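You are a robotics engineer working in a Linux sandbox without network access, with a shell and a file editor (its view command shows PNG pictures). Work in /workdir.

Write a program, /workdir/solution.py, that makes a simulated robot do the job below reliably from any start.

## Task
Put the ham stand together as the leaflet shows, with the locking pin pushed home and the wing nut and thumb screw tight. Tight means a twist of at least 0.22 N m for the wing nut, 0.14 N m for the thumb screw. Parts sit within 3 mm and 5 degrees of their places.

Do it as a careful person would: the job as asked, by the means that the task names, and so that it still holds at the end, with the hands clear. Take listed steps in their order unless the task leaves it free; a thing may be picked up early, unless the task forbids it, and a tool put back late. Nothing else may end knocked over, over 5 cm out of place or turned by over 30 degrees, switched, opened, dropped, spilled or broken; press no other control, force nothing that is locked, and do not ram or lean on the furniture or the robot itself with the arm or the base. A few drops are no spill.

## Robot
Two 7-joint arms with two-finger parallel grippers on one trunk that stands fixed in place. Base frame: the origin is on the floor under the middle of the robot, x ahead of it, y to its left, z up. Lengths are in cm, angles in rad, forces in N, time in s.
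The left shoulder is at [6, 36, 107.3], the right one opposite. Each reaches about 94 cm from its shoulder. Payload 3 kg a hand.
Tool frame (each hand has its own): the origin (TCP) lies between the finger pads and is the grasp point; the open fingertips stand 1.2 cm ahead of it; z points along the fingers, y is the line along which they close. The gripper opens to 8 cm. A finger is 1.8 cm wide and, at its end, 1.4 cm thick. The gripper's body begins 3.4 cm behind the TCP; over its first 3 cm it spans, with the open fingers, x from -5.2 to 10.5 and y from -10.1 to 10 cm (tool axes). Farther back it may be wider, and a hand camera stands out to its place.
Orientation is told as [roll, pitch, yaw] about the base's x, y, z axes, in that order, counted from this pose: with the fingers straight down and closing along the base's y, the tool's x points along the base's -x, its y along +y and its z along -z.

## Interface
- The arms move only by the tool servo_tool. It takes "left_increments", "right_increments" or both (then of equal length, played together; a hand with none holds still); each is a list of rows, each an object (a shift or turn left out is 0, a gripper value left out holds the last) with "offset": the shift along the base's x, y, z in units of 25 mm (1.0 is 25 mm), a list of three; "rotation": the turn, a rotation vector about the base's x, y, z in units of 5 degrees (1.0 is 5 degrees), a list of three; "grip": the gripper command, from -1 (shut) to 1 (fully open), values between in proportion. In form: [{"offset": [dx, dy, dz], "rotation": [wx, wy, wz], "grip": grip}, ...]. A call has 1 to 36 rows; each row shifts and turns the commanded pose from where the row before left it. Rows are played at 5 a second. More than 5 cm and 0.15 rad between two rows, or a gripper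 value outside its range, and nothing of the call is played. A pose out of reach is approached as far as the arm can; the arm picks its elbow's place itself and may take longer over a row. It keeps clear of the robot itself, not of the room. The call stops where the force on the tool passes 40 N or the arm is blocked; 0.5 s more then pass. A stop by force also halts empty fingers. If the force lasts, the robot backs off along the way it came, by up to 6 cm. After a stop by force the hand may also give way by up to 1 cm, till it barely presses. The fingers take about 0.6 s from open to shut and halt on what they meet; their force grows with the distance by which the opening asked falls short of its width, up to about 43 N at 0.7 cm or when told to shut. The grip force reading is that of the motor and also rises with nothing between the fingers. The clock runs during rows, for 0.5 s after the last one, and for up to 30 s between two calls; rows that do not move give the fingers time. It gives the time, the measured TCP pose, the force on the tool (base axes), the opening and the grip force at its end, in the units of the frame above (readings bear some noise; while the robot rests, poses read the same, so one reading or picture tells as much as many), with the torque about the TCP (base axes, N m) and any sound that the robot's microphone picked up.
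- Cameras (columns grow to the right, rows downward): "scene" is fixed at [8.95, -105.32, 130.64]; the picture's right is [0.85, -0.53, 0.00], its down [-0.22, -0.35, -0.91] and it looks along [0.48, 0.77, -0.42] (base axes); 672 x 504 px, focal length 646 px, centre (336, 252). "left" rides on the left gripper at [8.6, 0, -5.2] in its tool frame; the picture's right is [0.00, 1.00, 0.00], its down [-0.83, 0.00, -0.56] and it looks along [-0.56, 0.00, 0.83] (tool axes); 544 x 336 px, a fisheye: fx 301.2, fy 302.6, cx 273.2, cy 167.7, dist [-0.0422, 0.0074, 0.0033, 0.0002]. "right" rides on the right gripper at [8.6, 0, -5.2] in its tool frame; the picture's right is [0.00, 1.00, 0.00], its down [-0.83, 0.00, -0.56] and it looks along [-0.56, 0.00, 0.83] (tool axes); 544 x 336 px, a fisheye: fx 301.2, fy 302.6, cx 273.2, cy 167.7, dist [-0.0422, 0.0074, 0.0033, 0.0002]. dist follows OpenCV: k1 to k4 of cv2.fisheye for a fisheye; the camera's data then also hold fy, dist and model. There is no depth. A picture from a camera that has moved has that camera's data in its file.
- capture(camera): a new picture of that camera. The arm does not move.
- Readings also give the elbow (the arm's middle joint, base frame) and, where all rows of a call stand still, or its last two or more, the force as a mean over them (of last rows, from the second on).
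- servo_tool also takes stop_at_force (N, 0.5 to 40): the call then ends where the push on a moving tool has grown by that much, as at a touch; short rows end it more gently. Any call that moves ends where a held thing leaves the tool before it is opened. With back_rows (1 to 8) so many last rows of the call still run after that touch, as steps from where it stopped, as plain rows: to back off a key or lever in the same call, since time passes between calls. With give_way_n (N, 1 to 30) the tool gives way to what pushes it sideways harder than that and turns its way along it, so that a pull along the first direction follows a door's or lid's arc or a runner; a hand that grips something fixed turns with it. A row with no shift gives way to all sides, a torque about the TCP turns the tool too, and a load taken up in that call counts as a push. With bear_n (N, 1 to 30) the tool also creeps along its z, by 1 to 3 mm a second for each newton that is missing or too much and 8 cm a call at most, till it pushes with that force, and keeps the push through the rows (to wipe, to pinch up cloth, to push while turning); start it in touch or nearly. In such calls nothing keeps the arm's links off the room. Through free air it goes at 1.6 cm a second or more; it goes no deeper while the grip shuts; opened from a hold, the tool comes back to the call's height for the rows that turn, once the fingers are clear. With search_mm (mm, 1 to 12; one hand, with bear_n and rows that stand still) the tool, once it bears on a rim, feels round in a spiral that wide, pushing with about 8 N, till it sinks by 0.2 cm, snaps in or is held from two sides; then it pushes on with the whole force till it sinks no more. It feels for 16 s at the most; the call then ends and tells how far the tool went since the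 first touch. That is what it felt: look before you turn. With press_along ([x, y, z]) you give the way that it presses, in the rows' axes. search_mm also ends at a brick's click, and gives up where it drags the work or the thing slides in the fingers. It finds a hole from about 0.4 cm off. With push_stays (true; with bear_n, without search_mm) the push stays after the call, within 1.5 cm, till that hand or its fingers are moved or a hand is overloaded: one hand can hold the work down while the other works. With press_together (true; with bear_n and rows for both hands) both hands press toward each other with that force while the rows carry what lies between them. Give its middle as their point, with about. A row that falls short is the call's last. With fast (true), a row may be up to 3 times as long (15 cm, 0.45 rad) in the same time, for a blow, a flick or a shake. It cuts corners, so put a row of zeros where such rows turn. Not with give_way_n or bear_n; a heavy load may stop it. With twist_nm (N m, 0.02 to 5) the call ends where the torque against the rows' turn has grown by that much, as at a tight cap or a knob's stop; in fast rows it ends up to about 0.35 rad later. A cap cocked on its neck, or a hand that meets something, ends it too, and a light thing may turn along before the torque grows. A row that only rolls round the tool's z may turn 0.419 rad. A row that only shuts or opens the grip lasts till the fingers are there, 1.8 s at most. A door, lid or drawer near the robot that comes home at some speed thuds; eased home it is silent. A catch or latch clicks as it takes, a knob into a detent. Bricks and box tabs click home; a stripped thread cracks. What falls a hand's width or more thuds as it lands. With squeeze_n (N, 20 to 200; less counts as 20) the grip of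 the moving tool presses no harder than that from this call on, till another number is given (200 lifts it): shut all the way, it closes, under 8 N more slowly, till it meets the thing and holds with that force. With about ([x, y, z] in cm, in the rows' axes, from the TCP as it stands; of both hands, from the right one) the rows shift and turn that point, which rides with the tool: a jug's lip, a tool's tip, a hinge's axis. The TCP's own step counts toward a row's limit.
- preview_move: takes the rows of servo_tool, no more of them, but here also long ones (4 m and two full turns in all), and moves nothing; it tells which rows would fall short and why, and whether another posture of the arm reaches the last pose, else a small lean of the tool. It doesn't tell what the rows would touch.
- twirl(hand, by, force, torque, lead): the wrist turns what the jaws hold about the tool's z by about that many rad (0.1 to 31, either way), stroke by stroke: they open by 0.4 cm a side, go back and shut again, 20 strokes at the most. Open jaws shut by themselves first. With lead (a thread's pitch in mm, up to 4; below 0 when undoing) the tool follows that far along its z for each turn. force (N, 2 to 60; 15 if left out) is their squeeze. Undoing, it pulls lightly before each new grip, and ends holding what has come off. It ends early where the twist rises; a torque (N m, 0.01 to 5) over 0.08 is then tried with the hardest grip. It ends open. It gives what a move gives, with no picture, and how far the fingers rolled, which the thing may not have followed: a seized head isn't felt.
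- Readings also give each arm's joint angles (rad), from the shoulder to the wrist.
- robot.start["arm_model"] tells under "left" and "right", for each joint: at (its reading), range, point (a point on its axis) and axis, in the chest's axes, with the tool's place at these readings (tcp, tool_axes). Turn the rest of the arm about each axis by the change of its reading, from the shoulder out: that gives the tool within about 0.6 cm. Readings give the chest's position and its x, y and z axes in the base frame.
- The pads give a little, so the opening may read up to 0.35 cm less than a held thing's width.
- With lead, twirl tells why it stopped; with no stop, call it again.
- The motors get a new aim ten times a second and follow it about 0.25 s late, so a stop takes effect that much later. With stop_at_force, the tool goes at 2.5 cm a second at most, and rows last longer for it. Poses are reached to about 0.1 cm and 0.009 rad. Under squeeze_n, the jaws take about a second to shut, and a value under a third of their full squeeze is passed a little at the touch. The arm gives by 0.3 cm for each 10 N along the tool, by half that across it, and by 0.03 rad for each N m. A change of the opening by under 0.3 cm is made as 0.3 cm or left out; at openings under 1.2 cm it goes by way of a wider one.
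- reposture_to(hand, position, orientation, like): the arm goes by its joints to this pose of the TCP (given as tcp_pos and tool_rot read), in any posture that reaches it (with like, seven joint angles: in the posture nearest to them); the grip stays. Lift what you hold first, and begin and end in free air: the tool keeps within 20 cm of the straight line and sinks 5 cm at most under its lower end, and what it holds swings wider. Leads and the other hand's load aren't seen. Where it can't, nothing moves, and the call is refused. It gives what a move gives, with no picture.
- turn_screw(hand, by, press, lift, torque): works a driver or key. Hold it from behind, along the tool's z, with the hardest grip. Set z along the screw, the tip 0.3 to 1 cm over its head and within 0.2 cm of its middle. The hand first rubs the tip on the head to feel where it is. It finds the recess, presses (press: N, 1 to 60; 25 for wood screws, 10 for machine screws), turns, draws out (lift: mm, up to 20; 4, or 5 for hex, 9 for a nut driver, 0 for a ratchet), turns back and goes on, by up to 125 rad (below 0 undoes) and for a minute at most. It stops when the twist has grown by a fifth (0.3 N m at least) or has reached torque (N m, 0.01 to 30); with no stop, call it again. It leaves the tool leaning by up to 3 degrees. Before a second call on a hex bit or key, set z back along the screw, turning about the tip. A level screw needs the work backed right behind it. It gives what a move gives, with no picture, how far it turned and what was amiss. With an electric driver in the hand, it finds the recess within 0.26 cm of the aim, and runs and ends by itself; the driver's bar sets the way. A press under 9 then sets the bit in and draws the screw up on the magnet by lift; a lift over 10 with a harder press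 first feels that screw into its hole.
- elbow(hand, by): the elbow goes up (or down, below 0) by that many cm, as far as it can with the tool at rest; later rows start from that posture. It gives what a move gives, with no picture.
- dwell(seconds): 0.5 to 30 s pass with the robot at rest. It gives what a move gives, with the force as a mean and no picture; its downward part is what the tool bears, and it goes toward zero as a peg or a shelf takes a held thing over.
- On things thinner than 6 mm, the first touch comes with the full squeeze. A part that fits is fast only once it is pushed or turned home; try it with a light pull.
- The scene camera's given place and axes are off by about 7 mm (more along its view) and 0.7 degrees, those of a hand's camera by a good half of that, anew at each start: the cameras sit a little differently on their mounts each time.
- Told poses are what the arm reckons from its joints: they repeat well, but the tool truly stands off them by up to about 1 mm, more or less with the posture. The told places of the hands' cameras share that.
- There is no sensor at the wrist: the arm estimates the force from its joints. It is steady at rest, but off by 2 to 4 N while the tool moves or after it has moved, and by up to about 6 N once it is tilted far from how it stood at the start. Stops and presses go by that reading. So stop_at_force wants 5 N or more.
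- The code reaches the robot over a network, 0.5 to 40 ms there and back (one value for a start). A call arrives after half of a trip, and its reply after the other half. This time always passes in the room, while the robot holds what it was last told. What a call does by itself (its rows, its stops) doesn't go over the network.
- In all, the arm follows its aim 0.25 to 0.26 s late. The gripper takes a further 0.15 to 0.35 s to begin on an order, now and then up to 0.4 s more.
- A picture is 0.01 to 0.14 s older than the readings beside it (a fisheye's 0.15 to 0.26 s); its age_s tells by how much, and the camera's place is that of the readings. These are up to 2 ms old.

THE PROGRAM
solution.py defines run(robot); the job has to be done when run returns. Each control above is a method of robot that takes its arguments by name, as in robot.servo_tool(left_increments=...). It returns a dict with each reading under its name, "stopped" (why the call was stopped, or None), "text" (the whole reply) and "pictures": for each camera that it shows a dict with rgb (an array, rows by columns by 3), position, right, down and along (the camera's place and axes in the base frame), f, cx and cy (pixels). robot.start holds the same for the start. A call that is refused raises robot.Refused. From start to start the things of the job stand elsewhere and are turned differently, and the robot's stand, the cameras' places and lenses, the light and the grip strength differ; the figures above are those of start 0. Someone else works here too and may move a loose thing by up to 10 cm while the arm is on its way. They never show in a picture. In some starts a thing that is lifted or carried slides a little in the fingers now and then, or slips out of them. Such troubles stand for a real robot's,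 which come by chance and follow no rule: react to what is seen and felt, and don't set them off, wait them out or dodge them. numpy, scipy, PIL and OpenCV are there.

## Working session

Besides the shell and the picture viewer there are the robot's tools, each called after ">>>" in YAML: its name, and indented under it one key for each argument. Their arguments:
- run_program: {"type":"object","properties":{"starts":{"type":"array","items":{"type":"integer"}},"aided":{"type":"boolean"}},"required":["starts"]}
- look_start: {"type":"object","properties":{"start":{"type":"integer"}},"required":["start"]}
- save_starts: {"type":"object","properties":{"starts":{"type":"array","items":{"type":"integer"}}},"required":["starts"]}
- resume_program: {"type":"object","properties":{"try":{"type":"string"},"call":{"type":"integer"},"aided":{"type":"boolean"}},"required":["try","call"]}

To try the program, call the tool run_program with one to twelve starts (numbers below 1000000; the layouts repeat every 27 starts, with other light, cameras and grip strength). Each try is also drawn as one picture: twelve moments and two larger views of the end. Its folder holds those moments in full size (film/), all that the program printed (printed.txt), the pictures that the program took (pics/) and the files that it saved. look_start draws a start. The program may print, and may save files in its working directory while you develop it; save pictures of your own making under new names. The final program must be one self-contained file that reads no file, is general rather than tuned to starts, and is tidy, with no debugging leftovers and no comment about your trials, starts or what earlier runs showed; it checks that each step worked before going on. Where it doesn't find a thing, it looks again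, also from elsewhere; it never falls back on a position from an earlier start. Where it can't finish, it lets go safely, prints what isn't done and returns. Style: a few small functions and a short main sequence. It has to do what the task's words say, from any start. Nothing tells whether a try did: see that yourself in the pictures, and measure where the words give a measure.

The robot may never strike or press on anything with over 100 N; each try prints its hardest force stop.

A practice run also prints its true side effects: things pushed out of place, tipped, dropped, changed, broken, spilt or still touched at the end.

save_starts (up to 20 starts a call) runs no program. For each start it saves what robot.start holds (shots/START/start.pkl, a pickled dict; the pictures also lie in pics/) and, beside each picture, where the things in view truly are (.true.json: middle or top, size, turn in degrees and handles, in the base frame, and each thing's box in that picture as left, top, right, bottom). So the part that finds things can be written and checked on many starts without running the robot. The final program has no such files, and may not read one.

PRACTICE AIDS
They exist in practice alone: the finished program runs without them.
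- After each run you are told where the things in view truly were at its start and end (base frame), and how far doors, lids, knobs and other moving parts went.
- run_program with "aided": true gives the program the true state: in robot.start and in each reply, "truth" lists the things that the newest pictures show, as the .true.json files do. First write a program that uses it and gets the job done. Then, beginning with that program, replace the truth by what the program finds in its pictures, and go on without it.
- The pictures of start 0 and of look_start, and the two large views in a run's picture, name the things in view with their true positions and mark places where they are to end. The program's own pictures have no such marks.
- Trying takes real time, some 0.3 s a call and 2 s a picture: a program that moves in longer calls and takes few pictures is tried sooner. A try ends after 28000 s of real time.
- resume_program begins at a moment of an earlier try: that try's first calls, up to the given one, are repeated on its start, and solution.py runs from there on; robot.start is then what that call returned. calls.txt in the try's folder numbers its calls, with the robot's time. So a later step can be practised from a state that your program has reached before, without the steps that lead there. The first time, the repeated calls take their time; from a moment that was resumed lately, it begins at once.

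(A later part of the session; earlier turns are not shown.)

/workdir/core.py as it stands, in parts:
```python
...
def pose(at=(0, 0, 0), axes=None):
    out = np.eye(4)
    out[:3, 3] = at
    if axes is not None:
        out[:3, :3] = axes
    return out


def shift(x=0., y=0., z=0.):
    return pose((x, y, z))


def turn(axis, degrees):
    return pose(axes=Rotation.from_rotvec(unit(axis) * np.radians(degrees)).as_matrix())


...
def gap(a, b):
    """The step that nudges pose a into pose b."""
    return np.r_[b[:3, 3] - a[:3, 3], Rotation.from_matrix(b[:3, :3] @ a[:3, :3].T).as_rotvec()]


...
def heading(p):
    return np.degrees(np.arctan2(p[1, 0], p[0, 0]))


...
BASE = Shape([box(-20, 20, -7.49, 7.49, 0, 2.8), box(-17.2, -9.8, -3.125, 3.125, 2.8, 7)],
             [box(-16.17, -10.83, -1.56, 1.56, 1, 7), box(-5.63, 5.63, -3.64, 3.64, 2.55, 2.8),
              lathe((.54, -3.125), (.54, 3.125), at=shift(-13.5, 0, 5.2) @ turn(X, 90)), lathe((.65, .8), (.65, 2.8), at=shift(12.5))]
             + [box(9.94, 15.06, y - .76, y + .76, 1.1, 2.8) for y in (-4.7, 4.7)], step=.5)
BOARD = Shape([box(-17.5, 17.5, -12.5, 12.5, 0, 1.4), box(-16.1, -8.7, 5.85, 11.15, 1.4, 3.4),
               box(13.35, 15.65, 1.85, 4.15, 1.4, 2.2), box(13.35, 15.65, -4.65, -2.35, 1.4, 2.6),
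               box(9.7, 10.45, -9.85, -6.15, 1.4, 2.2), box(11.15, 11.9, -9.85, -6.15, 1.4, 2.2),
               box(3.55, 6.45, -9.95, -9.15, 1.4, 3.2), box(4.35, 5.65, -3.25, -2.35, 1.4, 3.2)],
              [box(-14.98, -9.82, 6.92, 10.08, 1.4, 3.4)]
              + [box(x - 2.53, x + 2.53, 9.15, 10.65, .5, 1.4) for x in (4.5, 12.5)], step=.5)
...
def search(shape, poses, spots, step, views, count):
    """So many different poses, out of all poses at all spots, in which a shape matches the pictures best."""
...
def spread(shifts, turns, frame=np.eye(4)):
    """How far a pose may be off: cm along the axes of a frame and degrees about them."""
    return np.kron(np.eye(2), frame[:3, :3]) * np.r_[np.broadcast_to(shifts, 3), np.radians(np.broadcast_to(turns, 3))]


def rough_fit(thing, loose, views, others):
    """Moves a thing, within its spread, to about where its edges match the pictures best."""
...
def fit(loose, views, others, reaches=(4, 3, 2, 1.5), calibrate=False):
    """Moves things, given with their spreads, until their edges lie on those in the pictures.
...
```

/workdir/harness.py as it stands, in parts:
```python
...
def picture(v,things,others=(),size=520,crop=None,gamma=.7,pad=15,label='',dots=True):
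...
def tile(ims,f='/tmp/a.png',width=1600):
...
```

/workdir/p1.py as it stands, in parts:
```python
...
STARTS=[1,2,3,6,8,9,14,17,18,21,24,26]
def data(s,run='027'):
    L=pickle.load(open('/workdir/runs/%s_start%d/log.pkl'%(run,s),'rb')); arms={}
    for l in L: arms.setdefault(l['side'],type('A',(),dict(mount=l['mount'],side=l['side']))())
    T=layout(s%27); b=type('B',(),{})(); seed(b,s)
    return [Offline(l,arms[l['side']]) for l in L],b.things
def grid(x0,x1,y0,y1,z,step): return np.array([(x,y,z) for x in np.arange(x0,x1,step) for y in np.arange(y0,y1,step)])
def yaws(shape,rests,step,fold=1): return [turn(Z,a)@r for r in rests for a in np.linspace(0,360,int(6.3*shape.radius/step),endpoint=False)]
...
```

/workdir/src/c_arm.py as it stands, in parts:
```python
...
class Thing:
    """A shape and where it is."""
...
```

```bash
cd /workdir; cat src/e_plan.py src/f_job.py; cat solution.py; cat build.py p1.py
```

```text
# ---------------------------------------------------------------- planning

Stop = collections.namedtuple('Stop', 'pose way cost')
Leg = collections.namedtuple('Leg', 'cost arm grasp source target')
NO_LEG = Leg(np.inf, None, None, None, None)
BACK = 4.
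LIFT = 3.5 * Z


def tool_costs(arm, tools, widths, way, things):
    """The cost of bringing the open hand to each pose from behind, and of drawing it away along the way."""
    costs, least = np.full(len(tools), np.inf), np.ones(len(tools))
    good = np.flatnonzero(tools[:, 2, 2] < .1)
    if len(good):
        good = good[clearance(carry(tools[good], np.vstack(HAND)), things, far=.5) > .08]
    q = np.zeros((len(tools), 7))
    if len(good):
        q[good], costs[good] = arm.chain.solve(tools[good])
    for moved in (tools, tools @ shift(z=-BACK), shift(*way) @ tools, tools @ shift(z=-BACK / 3), shift(*.4 * unit(way)) @ tools):
        for width in set(widths[np.isfinite(costs)]):
            good = np.flatnonzero(np.isfinite(costs) & (widths == width))
            there, strain = arm.chain.solve(moved[good], q[good], pull=0, rounds=4)
            room = np.minimum(clearance(carry(moved[good], hand_points(width + SLACK)), things, far=.6),
                              clearance(arm.chain.balls(there), things, arm.chain.RADII, far=.6))
            least[good] = np.minimum(least[good], room + .4 * (moved is tools))
            costs[good] = np.where(room > .08, np.maximum(costs[good], strain), np.inf)
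    good = np.flatnonzero(np.isfinite(costs))
    if len(good):
        costs[good] += 3 * (clearance(carry(shift(z=5) @ tools[good] @ shift(z=-BACK), HAND_SKIN), things, far=1.) < 1)
    return costs + 1.5 * (1 + tools[:, 2, 2]) + 8 * (1 - least / .6).clip(0) ** 2


def visit(arm, kind, stop, grasps, things):
    """What it costs an arm to hold a part at a stop by each grasp, and the best of the like poses of the part."""
    likes = stop.pose @ kind.turns
    tools = (likes @ np.array([grasp.tool for grasp in grasps])[:, None]).reshape(-1, 4, 4)
    widths = np.repeat([grasp.width for grasp in grasps], kind.fold)
    costs = tool_costs(arm, tools, widths, stop.way, things).reshape(-1, kind.fold)
    return costs.min(1) + [grasp.cost for grasp in grasps], likes[costs.argmin(1)]


def plan(arms, kind, source, target, waysides, things, fit_for_target):
    """The first carry of the cheapest chain found that takes a part from source to target by wayside stops."""
    tables = collections.defaultdict(lambda: np.full(len(kind.grasps), np.nan))
    everything = np.arange(len(kind.grasps))
    final = np.flatnonzero([fit_for_target(grasp) for grasp in kind.grasps])

    def costs(arm, stop, which):
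        table = tables[arm, id(stop)]
        new = which[np.isnan(table[which])]
        if len(new):
            table[new] = visit(arm, kind, stop, [kind.grasps[k] for k in new], things)[0]
        return table[which]

    def carry_by(arm, a, b):
        which = final if b is target else everything
        which = which[np.isfinite(costs(arm, b if b is target else a, which))]
        if not len(which):
            return NO_LEG
        total = costs(arm, a, which) + costs(arm, b, which) + b.cost
        return Leg(total.min(), arm, kind.grasps[which[total.argmin()]], a, b)

    def leg(a, b):
        return min((carry_by(arm, a, b) for arm in arms), key=lambda option: option.cost)

    first = leg(source, target)
    best, ahead, behind = first.cost, [], []
    for count, stop in enumerate(waysides):
        if best < 6 + count / 6:
            break
        ahead.append(leg(source, stop))
        behind.append(leg(stop, target))
        if ahead[-1].cost + behind[-1].cost < best:
            best, first = ahead[-1].cost + behind[-1].cost, ahead[-1]
    if best < np.inf:
        return first
    ahead, behind = (sorted((a for a in legs if a.cost < np.inf), key=lambda a: a.cost) for legs in (ahead, behind))
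    for a, b in sorted(itertools.product(ahead, behind), key=lambda pair: pair[0].cost + pair[1].cost):
        if leg(a.target, b.source).cost < np.inf:
            return a
    raise Trouble('no way to grasp it and carry it there')


def waysides(kind, rests, tops, things):
    """Free places on level tops where a part can be put down for a new grasp; the handiest first."""
    stops = []
    for top, spots in tops:
        for spot, rest in itertools.product(spots, rests):
            for yaw in range(0, 360 // kind.fold if rest[2, 2] > .99 else 360, 30):
                at = top.pose @ shift(*spot) @ turn(Z, yaw) @ rest
                points = carry(at, kind.skin)
                feet = carry(inv(top.pose), points[points[:, 2] < points[:, 2].min() + .1]) - spot
                borne = feet[top.shape.depth(feet + spot - .2 * Z) < 0]
                steady = len(borne) == len(feet) or len(borne) > 2 and (borne.min(0)[:2] < -1.2).all() and (borne.max(0)[:2] > 1.2).all()
                if steady and clearance(points[None] + .7 * Z, things)[0] > .6:
                    stops.append(Stop(at, LIFT, 2 + np.hypot(at[0, 3] - 55, at[1, 3]) / 20))
    return sorted(stops, key=lambda stop: stop.cost)


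# ---------------------------------------------------------------- the work

TABLE = 80.
DOWN = turn(Y, 180)
SQUEEZE = 40


def on_top(thing, cm=.3, degrees=3.):
    return spread((cm, cm, .05), (.3, .3, degrees))


def in_hand(arm, loose=1.):
    return spread((.15 * loose, .03, .1 * loose), (.5, 3 * loose, 1), arm.tool)


class Bench:
    """The two arms and all that is known to stand before them."""

    def __init__(self, robot):
        self.arms = [Arm(robot, side) for side in ('left', 'right')]
        self.things, self.done = {}, []

    def other(self, arm):
        return self.arms[arm is self.arms[0]]

    def fences(self, part=None):
        """The table, and the room to keep out of behind and beside the board and the base."""
        board, back = self.things['board'].pose, 14.7
        if part:
            back = max(back, carry(inv(board) @ part.pose, part.shape.corners)[:, 1].max() + 1.5)
        return [Thing('fence', Solid([body]), board) for body in (
            box(-80, 120, -45, 80, -30, 0), box(-60, 100, back, 80, 0, 6.6), box(-60, 100, 40, 80, 0, 50),
            box(-60, -24, -12, 80, 0, 21), box(65, 120, -12, 80, 0, 28))]

    def obstacles(self, arm=None, part=None):
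        """All that is in an arm's way, but for the part it works on."""
        things = [thing for thing in self.things.values() if thing is not part and not (arm and thing is arm.held)]
        return things + self.fences(part or arm and arm.held) + ([self.other(arm).body()] if arm else [])

    def travel(self, arm, to):
        arm.travel(to, self.obstacles(arm))

    def park(self, arm):
        rest = shift(40, -45 * arm.chain.mirror, 114) @ DOWN
        if apart(arm.tool, rest)[0] > 2:
            self.travel(arm, rest)

    def measure(self, loose, views, **options):
        """Fits things to pictures; what a hand holds is known anew by that."""
        scores = fit(loose, views, self.things.values(), **options)
        for arm in self.arms:
            if arm.held in loose:
                arm.hold = inv(arm.tool) @ arm.held.pose
        return scores

    def look(self, arm, point, distance, unlike=()):
        """Takes a picture of a point from a free place, turned unlike some earlier pictures."""
        turns = np.array([turn(Z, yaw) @ turn(Y, -pitch) @ DOWN for yaw in range(0, 360, 20) for pitch in (-30, -15, 0, 15, 30)])
        tools = np.array([shift(*point - carry(at @ arm.mount, (0, -.1 * distance, distance))) @ at for at in turns])
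        q, costs = arm.chain.solve(tools)
        things = self.obstacles(arm)
        eyes = (tools @ arm.mount)[:, :3, 3]
        costs += .3 * abs(q - arm.joints).sum(1) + 3 * (1 - unit(eyes - point)[:, 2])
        for view in unlike:
            costs += 3 * np.exp(-(np.array([apart(view.tool, at)[1] for at in tools]) / 50) ** 2)
        costs[arm.room(q, things, tools) < 1.5] = np.inf
        for k in np.argsort(costs)[:np.isfinite(costs).sum()]:
            if not any(thing.shape.hides(carry(inv(thing.pose), [point + 3 * unit(eyes[k] - point)]), carry(inv(thing.pose), eyes[k]))[0]
                       for thing in things):
                arm.travel(tools[k], things)
                return View(arm)
        raise Trouble('the %s arm finds no place to look from' % arm.side)


def opening(arm, tool, width, things):
    """The widest useful opening of the jaws that is clear at a tool pose."""
    for slack in (2., 1.4):
        if width + slack <= 8 and clearance(carry(tool, hand_points(width + slack))[None], things)[0] > .3:
            return width + slack
    return min(8, width + SLACK)


def pick(bench, leg, part):
    """Takes a part by the grasp of a leg and lifts it."""
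    arm, grasp = leg.arm, leg.grasp
    bench.park(bench.other(arm))
    things = bench.obstacles(arm, part)
    part.pose = visit(arm, part.shape, leg.source, [grasp], things)[1][0]
    arm.grip(opening(arm, part.pose @ grasp.tool, grasp.width, things + [part]))
    arm.travel(part.pose @ grasp.tool @ shift(z=-grasp.back), bench.obstacles(arm, part) + [part])
    before = part.pose
    score = bench.measure({part: on_top(part)}, [View(arm)], reaches=(8, 5, 3, 2, 1.5))
    print(' pick', part.name, arm.side, score.round(2), gap(before, part.pose).round(2))
    if score[0] < .18:
        raise Trouble('the %s is not where it was' % part.name)
    arm.move(part.pose @ grasp.tool @ shift(z=-grasp.back))
    arm.move(part.pose @ grasp.tool @ shift(z=-2), step=.7)
    stopped = arm.move(part.pose @ grasp.tool, step=.5, stop_at_force=10)
    if apart(arm.tool, part.pose @ grasp.tool)[0] > .5:
        View(arm)
        arm.move(arm.tool @ shift(z=-BACK))
        raise Trouble('the hand met something on its way to the ' + part.name)
    arm.grip(0, squeeze_n=SQUEEZE)
    if abs(arm.width + .08 - grasp.width) > .25:
        print(' width', arm.width, stopped)
        arm.grip(grasp.width + SLACK)
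        arm.move(arm.tool @ shift(z=-BACK))
        raise Trouble('the jaws missed the ' + part.name)
    arm.held, arm.hold = part, inv(arm.tool) @ part.pose
    arm.hold[1, 3] -= (arm.hold @ grasp.tool)[1, 3]
    stopped = arm.move(shift(*LIFT) @ arm.tool, step=.7)
    before = arm.hold
    score = bench.measure({part: in_hand(arm)}, [View(arm)], reaches=(8, 5, 3, 2, 1.5))
    print(' held', stopped, arm.width, score.round(2), gap(before, arm.hold).round(3))


def release(bench, arm):
    """Opens the jaws and draws the hand back."""
    part = arm.held
    arm.held = None
    arm.grip(opening(arm, arm.tool, arm.width + .1, bench.obstacles(arm)))
    points = carry(inv(arm.tool) @ part.pose, part.shape.skin)
    arm.move(arm.tool @ shift(z=min(-3.5, points[abs(points[:, 0]) < 2.2, 2].min() - 2.5)), step=1)


def put_down(bench, leg):
    """Stands the held part at a wayside stop."""
    arm, part = leg.arm, leg.arm.held
    to = visit(arm, part.shape, leg.target, [leg.grasp], bench.obstacles(arm))[1][0]
    bench.travel(arm, shift(*LIFT) @ to @ inv(arm.hold))
    before = arm.hold
    score = bench.measure({part: in_hand(arm)}, [View(arm)])
    print(' down', score.round(2), gap(before, arm.hold).round(3))
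    arm.move(shift(z=.5) @ to @ inv(arm.hold))
    stopped = arm.move(shift(z=-.1) @ to @ inv(arm.hold), step=.15, stop_at_force=6)
    print(' stood', stopped, gap(to, part.pose).round(2), arm.force)
    release(bench, arm)
    part.pose = to


def hover(bench, leg, receiver, over=.5):
    """Brings the held part over its place, and tells that place."""
    arm, part = leg.arm, leg.arm.held
    place = inv(receiver.pose) @ visit(arm, part.shape, leg.target, [leg.grasp], bench.obstacles(arm))[1][0]
    bench.travel(arm, shift(*leg.target.way) @ receiver.pose @ place @ inv(arm.hold))
    for _ in range(2):
        before = arm.hold, receiver.pose
        loose = on_top(receiver, .2, 1) if receiver.name == 'base' else spread((.2, .2, .1), .7)
        scores = bench.measure({part: in_hand(arm, .5), receiver: loose}, [View(arm)])
        print(' hover', scores.round(2), gap(before[0], arm.hold).round(3), gap(before[1], receiver.pose).round(3))
        arm.move(receiver.pose @ place @ shift(z=part.shape.stroke + over) @ inv(arm.hold), step=.5)
    return receiver.pose @ place
import sys; sys.path.insert(0,'/workdir')
from exp import *
@main
def run(robot):
    bench=Bench(robot); CUR['bench']=bench; CUR['tag']='over'
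    table=Thing('table',Solid([box(45,150,-100,100,0,102)]),np.eye(4))
    for arm in bench.arms:
        arm.travel(shift(46,-24*arm.chain.mirror,120)@DOWN,[table,bench.other(arm).body()])
    for arm in bench.arms: View(arm)
    seed(bench,whichstart()); T=bench.things; CUR['tag']='survey'
    for arm,n in zip(bench.arms,('board','base')):
        bench.park(bench.other(arm)); mine=[]
        for _ in range(4):
            mine.append(look(bench,arm,carry(T[n].pose,(0,0,2)),27,mine))
    print(robot.last.get('clock'))
def look(self, arm, point, distance, unlike=()):
        turns = np.array([turn(Z, yaw) @ turn(Y, -pitch) @ DOWN for yaw in range(0, 360, 20) for pitch in (-30, -15, 0, 15, 30)])
        tools = np.array([shift(*point - carry(at @ arm.mount, (0, -.1 * distance, distance))) @ at for at in turns])
        q, costs = arm.chain.solve(tools)
        things = self.obstacles(arm)
        eyes = (tools @ arm.mount)[:, :3, 3]
        costs += .3 * abs(q - arm.joints).sum(1) + 3 * (1 - unit(eyes - point)[:, 2])
        for view in unlike:
            costs += 2 * np.exp(-(np.array([apart(view.tool, at)[1] for at in tools]) / 50) ** 2)
            costs += 2 * np.exp(-(np.linalg.norm(eyes - view.camera[:3, 3], axis=1) / (.4 * distance)) ** 2)
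        costs[arm.room(q, things, tools) < 3] = np.inf
        arm.travel(tools[costs.argmin()], things); print(arm.side,np.isfinite(costs).sum(),(eyes[costs.argmin()]-point).round())
        return View(arm)
import sys,glob
files=sorted(glob.glob('/workdir/src/*.py'))
src=''.join(open(f).read() for f in files)
open('/workdir/core.py','w').write(src)
if 'final' in sys.argv: open('/workdir/solution.py','w').write(src)
"survey dataset helpers"
from harness import *
STARTS=[1,2,3,6,8,9,14,17,18,21,24,26]
def data(s,run='027'):
    L=pickle.load(open('/workdir/runs/%s_start%d/log.pkl'%(run,s),'rb')); arms={}
    for l in L: arms.setdefault(l['side'],type('A',(),dict(mount=l['mount'],side=l['side']))())
    T=layout(s%27); b=type('B',(),{})(); seed(b,s)
    return [Offline(l,arms[l['side']]) for l in L],b.things
def grid(x0,x1,y0,y1,z,step): return np.array([(x,y,z) for x in np.arange(x0,x1,step) for y in np.arange(y0,y1,step)])
def yaws(shape,rests,step,fold=1): return [turn(Z,a)@r for r in rests for a in np.linspace(0,360,int(6.3*shape.radius/step),endpoint=False)]
if __name__=='__main__':
  for s in STARTS:
    V,T=data(s); out=[]
    for n,sh,area in(('board',BOARD,(55,90,-10,45)),('base',BASE,(55,90,-50,5))):
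        t0=time.time(); c=search(sh,yaws(sh,[np.eye(4)],1.2),grid(*area,80,1.2),1.2,V[:2],3); t1=time.time(); r=[]
        for p in c:
            t=Thing(n,sh,p); sp=spread((.7,.7,.4),(.3,.3,2)); rough_fit(t,sp,V[:2],[]); sc=fit({t:sp},V[:2],[])[0]; r.append('%.2f(%.1f %.0f)'%(sc,*apart(t.pose,T[n].pose))); T.setdefault(n+'0',t)
        out+=r
    t0=time.time(); bb=[T.pop('board0'),T.pop('base0')]; m0=[V[0].arm.mount,V[1].arm.mount]
    sc=fit({t:spread((.5,.5,.02),(.05,.05,2)) for t in bb},V,bb,reaches=(14,10,7,5,3,2,1.5,1.5),calibrate=True)
    print(s,*out,'cal %.1fs'%(time.time()-t0),sc.round(2),*[gap(T[t.name].pose,t.pose)[:3].round(2) for t in bb],*[gap(m,v.arm.mount)[:3].round(2) for m,v in zip(m0,V)])
    pickle.dump(([t.pose for t in bb],[v.arm.mount for v in V[:2]]),open('/tmp/cal%d.pkl'%s,'wb'))
```

```bash
cd /workdir; cat exp.py harness.py fake.py lay.py t8.py t13.py v1.py v2.py
```

```text
from harness import *
def calibrate(bench):
    T=bench.things; views=[]
    for arm,names in zip(bench.arms,(('board',)*4,('base',)*4)):
        arm.grip(8); bench.park(bench.other(arm)); mine=[]
        for n in names: mine.append(bench.look(arm,carry(T[n].pose,(0,0,2)),27,mine))
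        views+=mine
    before=[a.mount for a in bench.arms]; b0=T['base'].pose
    sc=bench.measure({T[n]:spread((.5,.5,.02),(.05,.05,2)) for n in('base','board')},views,reaches=(14,10,7,5,3,2,1.5,1.5),calibrate=True)
    print('cal',sc,[gap(m,a.mount) for m,a in zip(before,bench.arms)],gap(b0,T['base'].pose))
def stops(bench,part,things):
    kind=part.shape; T=bench.things
    rests=[r for r in kind.rests if r[2,2]>.99 and kind is not PIN or kind in(UPRIGHT,NUT,SCREW,PIN) and abs(r[2,0])<.05 and r[2,2]>-.9]
    tops=[(T['board'],[(x,y,1.4) for x in(-14,-7,0,7,14) for y in(-11,-4,3)]),(T['base'],[(x,y,2.78) for x in(-8,0,8) for y in(-5.8,5.8)]+[(0,0,2.48),(8,0,2.78),(-18,5.5,2.78),(-18,-5.5,2.78)])]
    return waysides(kind,rests,tops,things)
def bring(bench,name,over=.5):
    CUR['tag']=name
    kind,on,place=LEAFLET[name]; part=bench.things[name]; G=bench.things[on].pose@place
    if kind is NUT: G=G@turn(Z,90)
    target=Stop(G,G[:3,2]*(kind.stroke+1.2),0)
    while True:
        things=bench.obstacles(None,part)
        leg=plan(bench.arms,kind,Stop(part.pose,LIFT,0),target,stops(bench,part,things),things,lambda g: True)
        pick(bench,leg,part)
        if leg.target is target: break
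        put_down(bench,leg)
    return leg.arm,hover(bench,leg,bench.things[on],over)
def simple(bench,name):
    arm,goal=bring(bench,name); part=arm.held
    st=arm.move(goal@shift(z=-.1)@inv(arm.hold),step=.3,stop_at_force=7)
    print(' seat',name,st,gap(goal,part.pose),arm.force)
    View(arm); release(bench,arm)
    part.pose=goal; sc=bench.measure({part:spread(.2,2)},[View(arm)]); print(' after',sc,gap(goal,part.pose)); snap(arm.robot,bench,name)
def rel(goal,part): g=inv(goal)@part.pose; return np.r_[g[:3,3],np.degrees(gap(np.eye(4),g)[3:])].round(2)
def settle(arm,to):
    for _ in range(5):
        arm.move(to,step=.4)
        if np.linalg.norm((inv(to)@arm.tool)[:3,3])<.045: break
def feel(arm,goal,n=8,mm=3,**k):
    arm.play([{}]*2,bear_n=n,search_mm=mm,press_along=list(-goal[:3,2]),**k)
def seat(bench,arm,goal,deep=.25):
    part=arm.held; at=lambda z:goal@shift(z=z)@inv(arm.hold)
    settle(arm,at(part.shape.stroke+.2)); print(' over',rel(goal,part),arm.force)
    st=arm.move(at(-.1),step=.2,stop_at_force=6); print(' seat',bool(st),rel(goal,part),arm.force)
    if rel(goal,part)[2]>part.shape.stroke-deep:
        feel(arm,goal); print(' felt',rel(goal,part),arm.force)
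    View(arm)
def done(bench,arm,goal):
    part=arm.held; part.pose=goal; release(bench,arm)
    sc=bench.measure({part:spread(.2,2)},[View(arm)]); print(' after',part.name,sc,rel(goal,part)); snap(arm.robot,bench,part.name)
def simple(bench,name):
    arm,goal=bring(bench,name); seat(bench,arm,goal); done(bench,arm,goal)
def hold_down(bench,arm,n=25):
    up=bench.things['upright']; things=bench.obstacles(arm,up)
    gs=[g for g in UPRIGHT.grasps if g.tool[2,3]>18 and g.tool[0,3]<2]
    costs=visit(arm,UPRIGHT,Stop(up.pose,LIFT,0),gs,things)[0]; g=gs[costs.argmin()]; print(' hold',costs.min(),g.tool[:3,2])
    arm.grip(5); arm.travel(up.pose@g.tool@shift(z=-g.back),things+[up])
    b=up.pose; print(bench.measure({up:spread((.2,.2,.05),.7)},[View(arm)]),gap(b,up.pose))
    arm.move(up.pose@g.tool@shift(z=-g.back)); arm.move(up.pose@g.tool,step=.6); arm.grip(0,squeeze_n=60)
    f=arm.force; a=arm.tool; arm.play([{}]*10,bear_n=n,press_along=[0,0,-1],push_stays=True); print(' pressed',arm.width,f,arm.force,gap(a,arm.tool))
def truth(robot,name): return [(t['centre'],t['yaw'],t['tilt']) for k,t in robot.truth.items() if k[0]==name]
def roll(arm,deg,**k):
    n=int(abs(deg)/12)+1; r=arm.play([dict(rotation=list(arm.tool[:3,2]*deg/n/5))]*n,**k); return r
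def turner(bench,axis,yaws,half,part):
    best=[]
    for arm in bench.arms:
        for yaw in yaws:
            tools=np.array([axis@turn(Z,yaw+a)@DOWN for a in (half,0,-half)]); q,c=arm.chain.solve(tools[1:2]); q,c=arm.chain.solve(tools,q[0],pull=0)
            best.append((c.max(),arm.side,yaw,arm))
    best.sort(key=lambda b:b[:3]); print([b[:3] for b in best[:3]]); return best[0][3],best[0][2]
"dev only: logging, snapshots and truth seeds"
import sys,os,pickle,io,time,traceback,glob
sys.path.insert(0,'/workdir')
import core
from core import *
from lay import NAMES,SH,truepose,layout
np.set_printoptions(precision=3,suppress=True,linewidth=200)
SHAPES={k:v for k,v in vars(core).items() if isinstance(v,Solid)}
class Robot:
    def __init__(s,r): s.r=r; s.start=r.start; s.Refused=r.Refused; s.n=0; s.truth={}; s.texts=[]; s.up(r.start)
    def up(s,r):
        for t in r.get('truth',[]) or []: s.truth[t['name'],round(t['centre'][1]/4) if 'block' in t['name'] else 0]=t
        s.last={**s.__dict__.get("last",{}),**r}
    def __getattr__(s,k):
        f=getattr(s.r,k)
        def g(**kw):
            r=f(**kw); s.n+=1; s.up(r)
            ex=[l for l in r['text'].split('\n') if l.strip() and 'joints allow' not in l and not l.startswith(('left_','right_','chest','clock','head'))]
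            ex=[l.replace("the commanded pose now lies on the row's line, as far along as the tool got","").replace("the force on the tool changed by as much as was asked","force") for l in ex]
            if ex and k not in('capture','preview_move'): print('   [%d %s] %s'%(s.n,k,' | '.join(ex)[:400]))
            return r
        return g
def dumps(o):
    f=io.BytesIO(); p=pickle.Pickler(f); ids={id(v):k for k,v in SHAPES.items()}
    p.persistent_id=lambda x:'robot' if isinstance(x,Robot) else ids.get(id(x)); p.dump(o); return f.getvalue()
def loads(b,robot=None):
    u=pickle.Unpickler(io.BytesIO(b)); u.persistent_load=lambda k:robot if k=='robot' else SHAPES[k]; return u.load()
LOG=[]; CUR={}
_init=View.__init__
def init(s,arm):
    _init(s,arm); b=CUR.get('bench')
    LOG.append(dict(n=arm.robot.n,side=arm.side,lens=s.lens,tool=s.tool,width=arm.width,mount=arm.mount,held=arm.held and arm.held.name,tag=CUR.get('tag'),things={k:t.pose for k,t in b.things.items()} if b else {},truth=list(arm.robot.truth.values())))
    s.log=LOG[-1]
View.__init__=init
_fit=core.fit
def fit2(loose,views,others,**kw):
    r=_fit(loose,views,others,**kw)
    for v in views:
        if hasattr(v,'log'): v.log.setdefault('fits',{}).update({t.name:(t.pose,float(x)) for t,x in zip(loose,r)}); v.log['mount']=v.arm.mount
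    return r
core.fit=fit2
def snap(robot,o,tag=''):
    open('snap%d.pkl'%robot.n,'wb').write(dumps(o)); print('== snap',robot.n,tag)
def unsnap(robot,run,n):
    robot.n=n; return loads(open(glob.glob('/workdir/runs/%s*/snap%d.pkl'%(run,n))[0],'rb').read(),robot)
def main(go):
    def run(robot):
        t=time.time()
        try: go(Robot(robot))
        except Exception: print(traceback.format_exc()[-900:])
        finally: pickle.dump(LOG,open('log.pkl','wb')); print('real %.0fs'%(time.time()-t))
    return run
def seed(bench,s):
    bench.things=layout(s%27)
    for t in bench.things.values():
        if getattr(t.shape,'fold',1)==ROUND and abs(t.pose[2,2])<.95:
            z=t.pose[:3,2]; y=unit(np.cross(Z,z)); t.pose[:3,:3]=np.c_[np.cross(y,z),y,z]
def whichstart(): return int(os.getcwd().split('start')[-1].split('_')[0])
class Offline(View):
    def __init__(s,l,arm=None):
        s.lens,s.tool,s.error,s.log=l['lens'],l['tool'],np.zeros(6),l
        s.arm=arm or type('A',(),dict(mount=l['mount'],side=l['side']))()
        s.blinds=[Thing('finger',FINGER_SOLID,s.tool@f) for f in fingers(l['width'])]
        s.image=cv2.GaussianBlur(255*(s.lens['rgb'].astype(np.float32)/255)**1.5,(0,0),.7); s.size=np.array(s.image.shape[1::-1]); s.maps={}
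def things_of(l,fitted=True):
    T={k:Thing(k,SH[k],p) for k,p in l['things'].items()}
    if fitted:
        for k,(p,_) in l.get('fits',{}).items():
            if k in SH: T[k]=Thing(k,SH[k],p)
    return T
def picture(v,things,others=(),size=520,crop=None,gamma=.7,pad=15,label='',dots=True):
    from PIL import Image,ImageDraw
    uv=[v.outline(t,others)[1] for t in things]; lo,hi=np.zeros(2,int),v.size
    if crop is not None:
        c=np.vstack([v.pixels(carry(t.pose,t.shape.corners)) if isinstance(t,Thing) else v.pixels(np.array(t)) for t in crop]); lo=np.clip(c.min(0)-pad,0,v.size-20).astype(int); hi=np.clip(c.max(0)+pad,lo+20,v.size).astype(int)
    k=size/max(hi-lo); a=(255*(v.lens['rgb'][lo[1]:hi[1],lo[0]:hi[0]]/255.)**gamma).astype(np.uint8)
    im=Image.fromarray(a).resize((int((hi[0]-lo[0])*k),int((hi[1]-lo[1])*k)),Image.BICUBIC); d=ImageDraw.Draw(im)
    if dots:
      for u,col in zip(uv,itertools.cycle([(0,255,0),(255,0,255),(0,255,255),(255,255,0)])):
        for x,y in (u-lo+.5)*k: d.rectangle([x-.5,y-.5,x+.5,y+.5],fill=col)
    d.text((2,2),label,fill=(255,0,0)); return im
def tile(ims,f='/tmp/a.png',width=1600):
    from PIL import Image
    x=y=h=0; pos=[]
    for im in ims:
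        if x+im.width>width: x=0;y+=h+2;h=0
        pos.append((x,y)); x+=im.width+2; h=max(h,im.height)
    W=Image.new('RGB',(width,y+h))
    for im,p in zip(ims,pos): W.paste(im,p)
    W.save(f)
def getlog(run): return pickle.load(open(glob.glob('/workdir/runs/%s*/log.pkl'%run)[0],'rb'))
"dev only: kinematic stand-in for the robot; no pictures"
from harness import *
import harness
class Fake(Robot):
    class Refused(Exception): pass
    def __init__(s,k):
        s.start=pickle.load(open(f'/workdir/shots/{k}/start.pkl','rb')); s.s={a:b for a,b in s.start.items() if a not in('pictures','arm_model')}; s.n=0; s.truth={}; s.rows=0; s.last=s.s
        s.ch={h:Chain(s.start,h) for h in('left','right')}; s.want=0; s.worst=(9,None)
        for h,c in s.ch.items(): c.low,c.high=np.transpose(s.start['arm_model'][h]['range'])+[[.03],[-.03]]; c.low[3]=.5
    def dwell(s,**k): s.n+=1; return dict(s.s,stopped=None,text='')
    def capture(s,camera): s.n+=1; return dict(pictures={camera:s.start['pictures'][camera]})
    def servo_tool(s,about=None,**k):
        s.n+=1
        for h,c in s.ch.items():
            rows=k.get(h+'_increments'); 
            if not rows: continue
            assert len(rows)<=36
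            T=read_pose(s.s,h); q=np.array(s.s[h+'_joint angles']); s.rows+=len(rows)
            for r in rows:
                st=np.r_[np.array(r.get('offset',(0,0,0)))*2.5,np.radians(r.get('rotation',(0,0,0)))*5]
                assert np.linalg.norm(st[:3])<5 and np.linalg.norm(st[3:])<.42
                T=nudge(T,st); q=c.solve(T[None],q,pull=0,rounds=3)[0][0]
                if 'grip' in r: s.s[h+'_grip_width']=max((r['grip']+1)*4,s.want-.08 if r['grip']<=-1 else 0)
            T=c.forward(q[None])[0][0]; s.s[h+'_tcp_pos']=list(T[:3,3]); s.s[h+'_tool_rot']=list(Rotation.from_matrix((T@turn(Y,180))[:3,:3]).as_euler('xyz')); s.s[h+'_joint angles']=list(q)
        return dict(s.s,stopped=None,text='')
core.fit=lambda loose,*a,**k:np.ones(len(loose))*.5
def fromsnap(run,n):
    k=int(glob.glob('/workdir/runs/%s*'%run)[0].split('start')[-1]); robot=Fake(k%27); bench=unsnap(robot,run,n)
    for a in bench.arms:
        h=a.side; robot.s.update({h+'_tcp_pos':list(a.tool[:3,3]),h+'_tool_rot':list(Rotation.from_matrix((a.tool@turn(Y,180))[:3,:3]).as_euler('xyz')),h+'_joint angles':list(a.joints),h+'_grip_width':a.width})
    return robot,bench
Fake.twirl=lambda s,**k:dict(s.s,stopped=None,text='')
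"true layouts from saved shots (dev only)"
import json,glob,pickle
from core import *
NAMES={'ham stand base':'base','upright arm':'upright','locking pin':'pin','steel spike':'spike','drip dish':'dish','hoof collar':'collar','brass washer':'washer','wing nut':'wing nut','thumb screw':'thumb screw','ham stand parts board':'board','cradle block':'block'}
SH={'base':BASE,'board':BOARD,'block':BLOCK,**{n:k[0] for n,k in LEAFLET.items()}}
def truepose(t):
    n=NAMES[t['name']]; sh=SH[n]; R=turn(Z,t['yaw'])@turn(X,t.get('tilt',0))
    if n=='pin': R=turn(Z,t['yaw'])@turn(X,90)
    return shift(*t['centre'])@R@shift(*-sh.middle)
def truths(s):
    T={}
    for k in (s,s+27,s-27):
      for f in glob.glob(f'/workdir/shots/{k}/pics/*.true.json'):
        for t in json.load(open(f))['things']:
            if t['name'] in NAMES: T.setdefault((t['name'],round(t['centre'][1]/4) if 'block' in t['name'] else 0),t)
    return list(T.values())
def layout(s):
    out={}
    for t in sorted(truths(s),key=lambda t:t['centre'][1]):
        n=NAMES[t['name']]; m=n if n!='block' else ('first block' if 'first block' not in out else 'second block')
        out[m]=Thing(m,SH[n],truepose(t))
    return out
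from fake import *
import exp,contextlib
_pick=exp.pick
def pick(bench,leg,part):
    leg.arm.robot.want=leg.grasp.width; T=leg.source.pose@leg.grasp.tool; CUR['txt']+=leg.arm.side[0]; _pick(bench,leg,part); CUR['txt']+='%.0f'%np.degrees(np.arccos(-leg.arm.tool[2,2].clip(-1,1)))
exp.pick=pick; exp.snap=lambda*a:0
for s in map(int,sys.argv[1:]):
    robot=Fake(s); bench=Bench(robot); seed(bench,s); t0=time.time(); CUR['txt']=''
    with contextlib.redirect_stdout(io.StringIO()):
      exp.calibrate(bench)
      for n in LEAFLET:
        CUR['txt']+=' '+n[:5]+':'
        try:
            arm,goal=exp.bring(bench,n); part=arm.held; arm.move(goal@inv(arm.hold)); release(bench,arm); part.pose=goal
        except Trouble as e:
            CUR['txt']+='FAIL(%s@%s)'%(str(e)[:22],'/'.join(f.name for f in traceback.extract_tb(e.__traceback__)[2:4])); open('/tmp/fail_%d_%s.pkl'%(s,n[:3]),'wb').write(dumps((bench,robot.s)))
            for a in bench.arms: a.held=None; robot.s.update({k:v for k,v in robot.start.items() if k.startswith(a.side)}); a.note(robot.s)
            bench.things[n].pose=bench.things[LEAFLET[n][1]].pose@LEAFLET[n][2]
    print(s,'%.0fs n%d r%d'%(time.time()-t0,robot.n,robot.rows),CUR['txt'],flush=True); LOG.clear()
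from fake import *
import exp,contextlib
_pick=exp.pick
def pick(bench,leg,part): leg.arm.robot.want=leg.grasp.width; _pick(bench,leg,part)
exp.pick=pick; exp.snap=lambda*a:0
if ':' in sys.argv[1]:
    rb,bn=fromsnap(sys.argv[1].split(':')[0],int(sys.argv[1].split(':')[1])); exp.unsnap=lambda*a:bn; rb.start={**rb.start,**rb.s}
else: rb=Fake(int(sys.argv[1])%27)
src=open('solution.py').read().replace('@main','').replace('whichstart()',sys.argv[1]); g={}; exec(src,g); g['run'](rb)
from harness import *
L=getlog(sys.argv[1]); ims=[]; size=int(sys.argv[3]) if len(sys.argv)>3 else 530
for i in eval(sys.argv[2]):
    l=L[i]; v=Offline(l); T=things_of(l); f=[T[k] for k in l.get('fits',{}) if k in T]
    crop=[t for t in f if t.name not in('base','board','upright')] if len(sys.argv)>4 else None
    ims.append(picture(v,f,T.values(),size,crop or None,pad=int(sys.argv[4]) if len(sys.argv)>4 else 0,label='%d n%d %s %s'%(i%len(L),l['n'],l['side'],l['tag'])))
tile(ims); print(len(L))
from harness import *
L=getlog(sys.argv[1]); ims=[]; size=int(sys.argv[3]); dots=len(sys.argv)<6
for i in eval(sys.argv[2]):
    l=L[i]; v=Offline(l); T=things_of(l); f=[T[k] for k in l.get('fits',{}) if k in T]
    ims.append(picture(v,f,T.values(),size,f,pad=int(sys.argv[4]),label='%d %s'%(i%len(L),l['tag']),dots=dots))
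tile(ims); print(len(L))
```

View /workdir/start0/pics/000_scene.png

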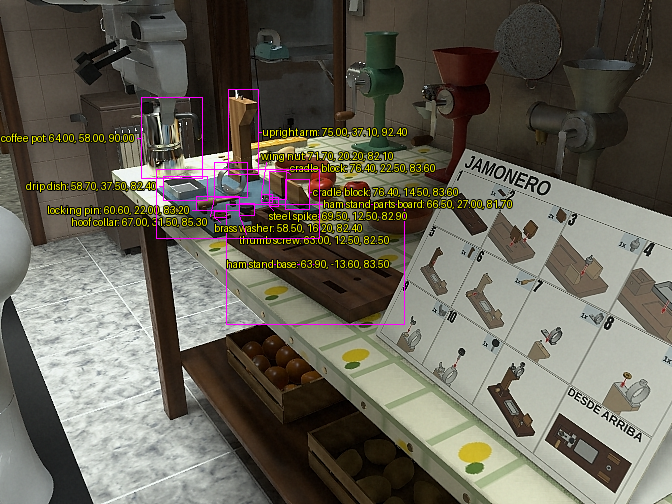

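```bash
cd /workdir; cat > /tmp/x.py <<'E'
import sys; sys.path.insert(0,'/workdir')
from p1 import *
V,T=data(8)
tile([picture(v,[],[],520,dots=False,label=str(i),gamma=.9) for i,v in enumerate(V[:9])])
E
python /tmp/x.py
```

```text
(no output)
```

View /tmp/a.png

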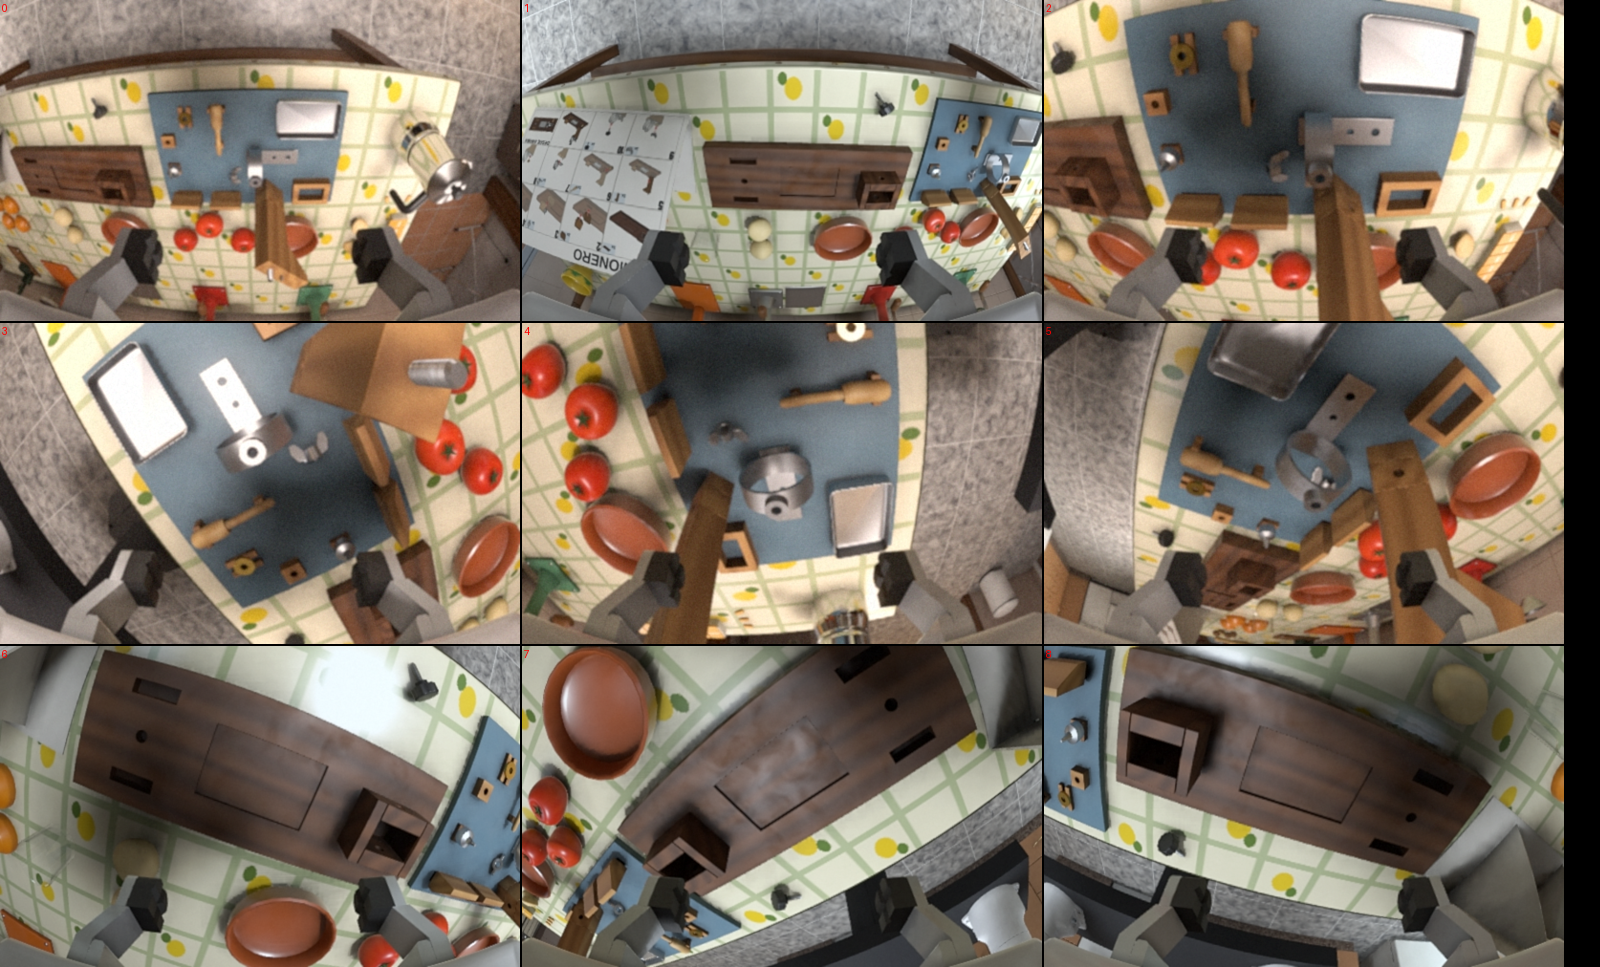

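```bash
cd /workdir; python build.py; cat > p2.py <<'E'
from p1 import *
import copy
for s in STARTS:
    V,T=data(s); out=[]; bb=[]
    for n,sh,area in(('board',BOARD,(55,90,-10,45)),('base',BASE,(55,90,-50,5))):
        c=search(sh,yaws(sh,[np.eye(4)],1.2),grid(*area,80,1.2),1.2,V[:2],1)
        t=Thing(n,sh,c[0]); sp=spread((.7,.7,.4),(.3,.3,2)); rough_fit(t,sp,V[:2],[]); fit({t:sp},V[:2],[])
        t.pose=shift(*t.pose[:2,3],80)@turn(Z,heading(t.pose)); bb.append(t)
    m0=[V[0].arm.mount,V[1].arm.mount]; p0=[t.pose for t in bb]
    for zs in (.5,.02):
        V[0].arm.mount,V[1].arm.mount=m0
        for t,p in zip(bb,p0): t.pose=p
        t0=time.time()
        sc=fit({t:spread((.5,.5,zs),(.05,.05,2)) for t in bb},V,bb,reaches=(14,10,7,5,3,2,1.5,1.5),calibrate=True)
        print(s,zs,'cal %.1fs'%(time.time()-t0),sc.round(2),*[gap(T[t.name].pose,t.pose)[:3].round(2) for t in bb],*[gap(m,v.arm.mount)[:3].round(2) for m,v in zip(m0,V)],flush=True)
    pickle.dump(([t.pose for t in bb],[v.arm.mount for v in V[:2]]),open('/tmp/cal%d.pkl'%s,'wb'))
E
python p2.py
```

```text
1 0.5 cal 1.0s [0.49 0.59] [-0.02  0.02 -0.08] [-0.02 -0.01 -0.08] [ 0.21  0.38 -0.56] [ 0.15  0.14 -0.36]
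1 0.02 cal 1.0s [0.49 0.59] [-0.03  0.02 -0.  ] [-0.02 -0.01 -0.  ] [ 0.21  0.38 -0.64] [ 0.15  0.13 -0.44]
2 0.5 cal 1.0s [0.49 0.55] [ 0.04  0.03 -0.14] [ 0.    0.04 -0.15] [ 0.32 -0.16  0.18] [ 0.5   0.04 -0.62]
2 0.02 cal 1.0s [0.48 0.55] [ 0.03  0.02 -0.  ] [ 0.01  0.04 -0.  ] [ 0.35 -0.14  0.05] [ 0.51  0.04 -0.76]
3 0.5 cal 1.0s [0.45 0.59] [-0.02 -0.03 -0.03] [ 0.01 -0.03 -0.03] [ 0.49 -0.15 -0.19] [-0.06  0.01  0.28]
3 0.02 cal 1.0s [0.45 0.59] [-0.02 -0.03 -0.  ] [ 0.01 -0.03 -0.  ] [ 0.49 -0.15 -0.22] [-0.06  0.01  0.25]
6 0.5 cal 1.1s [0.48 0.53] [-0.05 -0.04 -0.08] [ 0.02 -0.05 -0.07] [-0.13 -0.03 -0.62] [-0.14 -0.27  0.13]
6 0.02 cal 1.1s [0.47 0.53] [-0.04 -0.05 -0.  ] [ 0.02 -0.06  0.  ] [-0.11 -0.01 -0.71] [-0.14 -0.27  0.06]
8 0.5 cal 0.9s [0.48 0.56] [ 0.01  0.02 -0.2 ] [ 0.05  0.02 -0.21] [ 0.3   0.19 -0.78] [ 0.4   0.13 -0.62]
8 0.02 cal 1.0s [0.48 0.56] [-0.    0.02 -0.  ] [ 0.06  0.03 -0.  ] [ 0.31  0.19 -0.97] [ 0.42  0.13 -0.82]
9 0.5 cal 0.9s [0.49 0.62] [-0.02 -0.01 -0.06] [-0.09  0.03 -0.05] [-0.26 -0.32 -0.48] [ 0.52 -0.19 -0.61]
9 0.02 cal 0.9s [0.49 0.61] [-0.02 -0.01 -0.  ] [-0.09  0.03  0.  ] [-0.26 -0.32 -0.53] [ 0.53 -0.19 -0.66]
14 0.5 cal 0.9s [0.49 0.6 ] [-0.    0.02 -0.01] [ 0.   -0.01 -0.02] [ 0.3  -0.23 -0.86] [-0.46  0.04  0.28]
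14 0.02 cal 0.9s [0.49 0.6 ] [-0.    0.02  0.  ] [ 0.   -0.01 -0.  ] [ 0.3  -0.22 -0.87] [-0.46  0.05  0.26]
17 0.5 cal 0.8s [0.44 0.52] [ 0.03  0.01 -0.15] [ 0.02  0.07 -0.14] [ 0.54  0.16 -1.31] [0.27 0.17 0.03]
17 0.02 cal 0.8s [0.44 0.52] [ 0.03  0.01 -0.  ] [ 0.02  0.07 -0.  ] [ 0.57  0.17 -1.45] [ 0.28  0.17 -0.11]
18 0.5 cal 0.9s [0.51 0.61] [-0.02  0.02 -0.06] [ 0.01 -0.04 -0.06] [0.13 0.36 0.12] [ 0.32  0.22 -0.48]
18 0.02 cal 0.9s [0.51 0.61] [-0.02  0.02 -0.  ] [ 0.01 -0.04 -0.  ] [0.14 0.36 0.06] [ 0.33  0.22 -0.54]
21 0.5 cal 0.9s [0.48 0.6 ] [ 0.01  0.03 -0.04] [-0.02  0.02 -0.04] [ 0.72 -0.06  0.01] [-0.25  0.19  0.24]
21 0.02 cal 0.9s [0.48 0.6 ] [0.01 0.03 0.  ] [-0.02  0.02 -0.  ] [ 0.73 -0.07 -0.03] [-0.25  0.2   0.21]
24 0.5 cal 0.9s [0.49 0.58] [ 0.03 -0.04  0.02] [-0.05 -0.02  0.04] [-0.21 -0.31  0.43] [0.01 0.31 0.07]
24 0.02 cal 0.9s [0.49 0.58] [ 0.03 -0.04 -0.  ] [-0.05 -0.02  0.  ] [-0.21 -0.31  0.46] [0.01 0.31 0.1 ]
26 0.5 cal 1.0s [0.52 0.6 ] [-0.01 -0.06 -0.1 ] [ 0.04 -0.09 -0.08] [ 0.11 -0.15 -0.52] [-0.24 -0.35  0.25]
26 0.02 cal 0.9s [0.52 0.6 ] [-0.02 -0.06 -0.01] [ 0.04 -0.09  0.  ] [ 0.12 -0.15 -0.61] [-0.24 -0.35  0.17]
```

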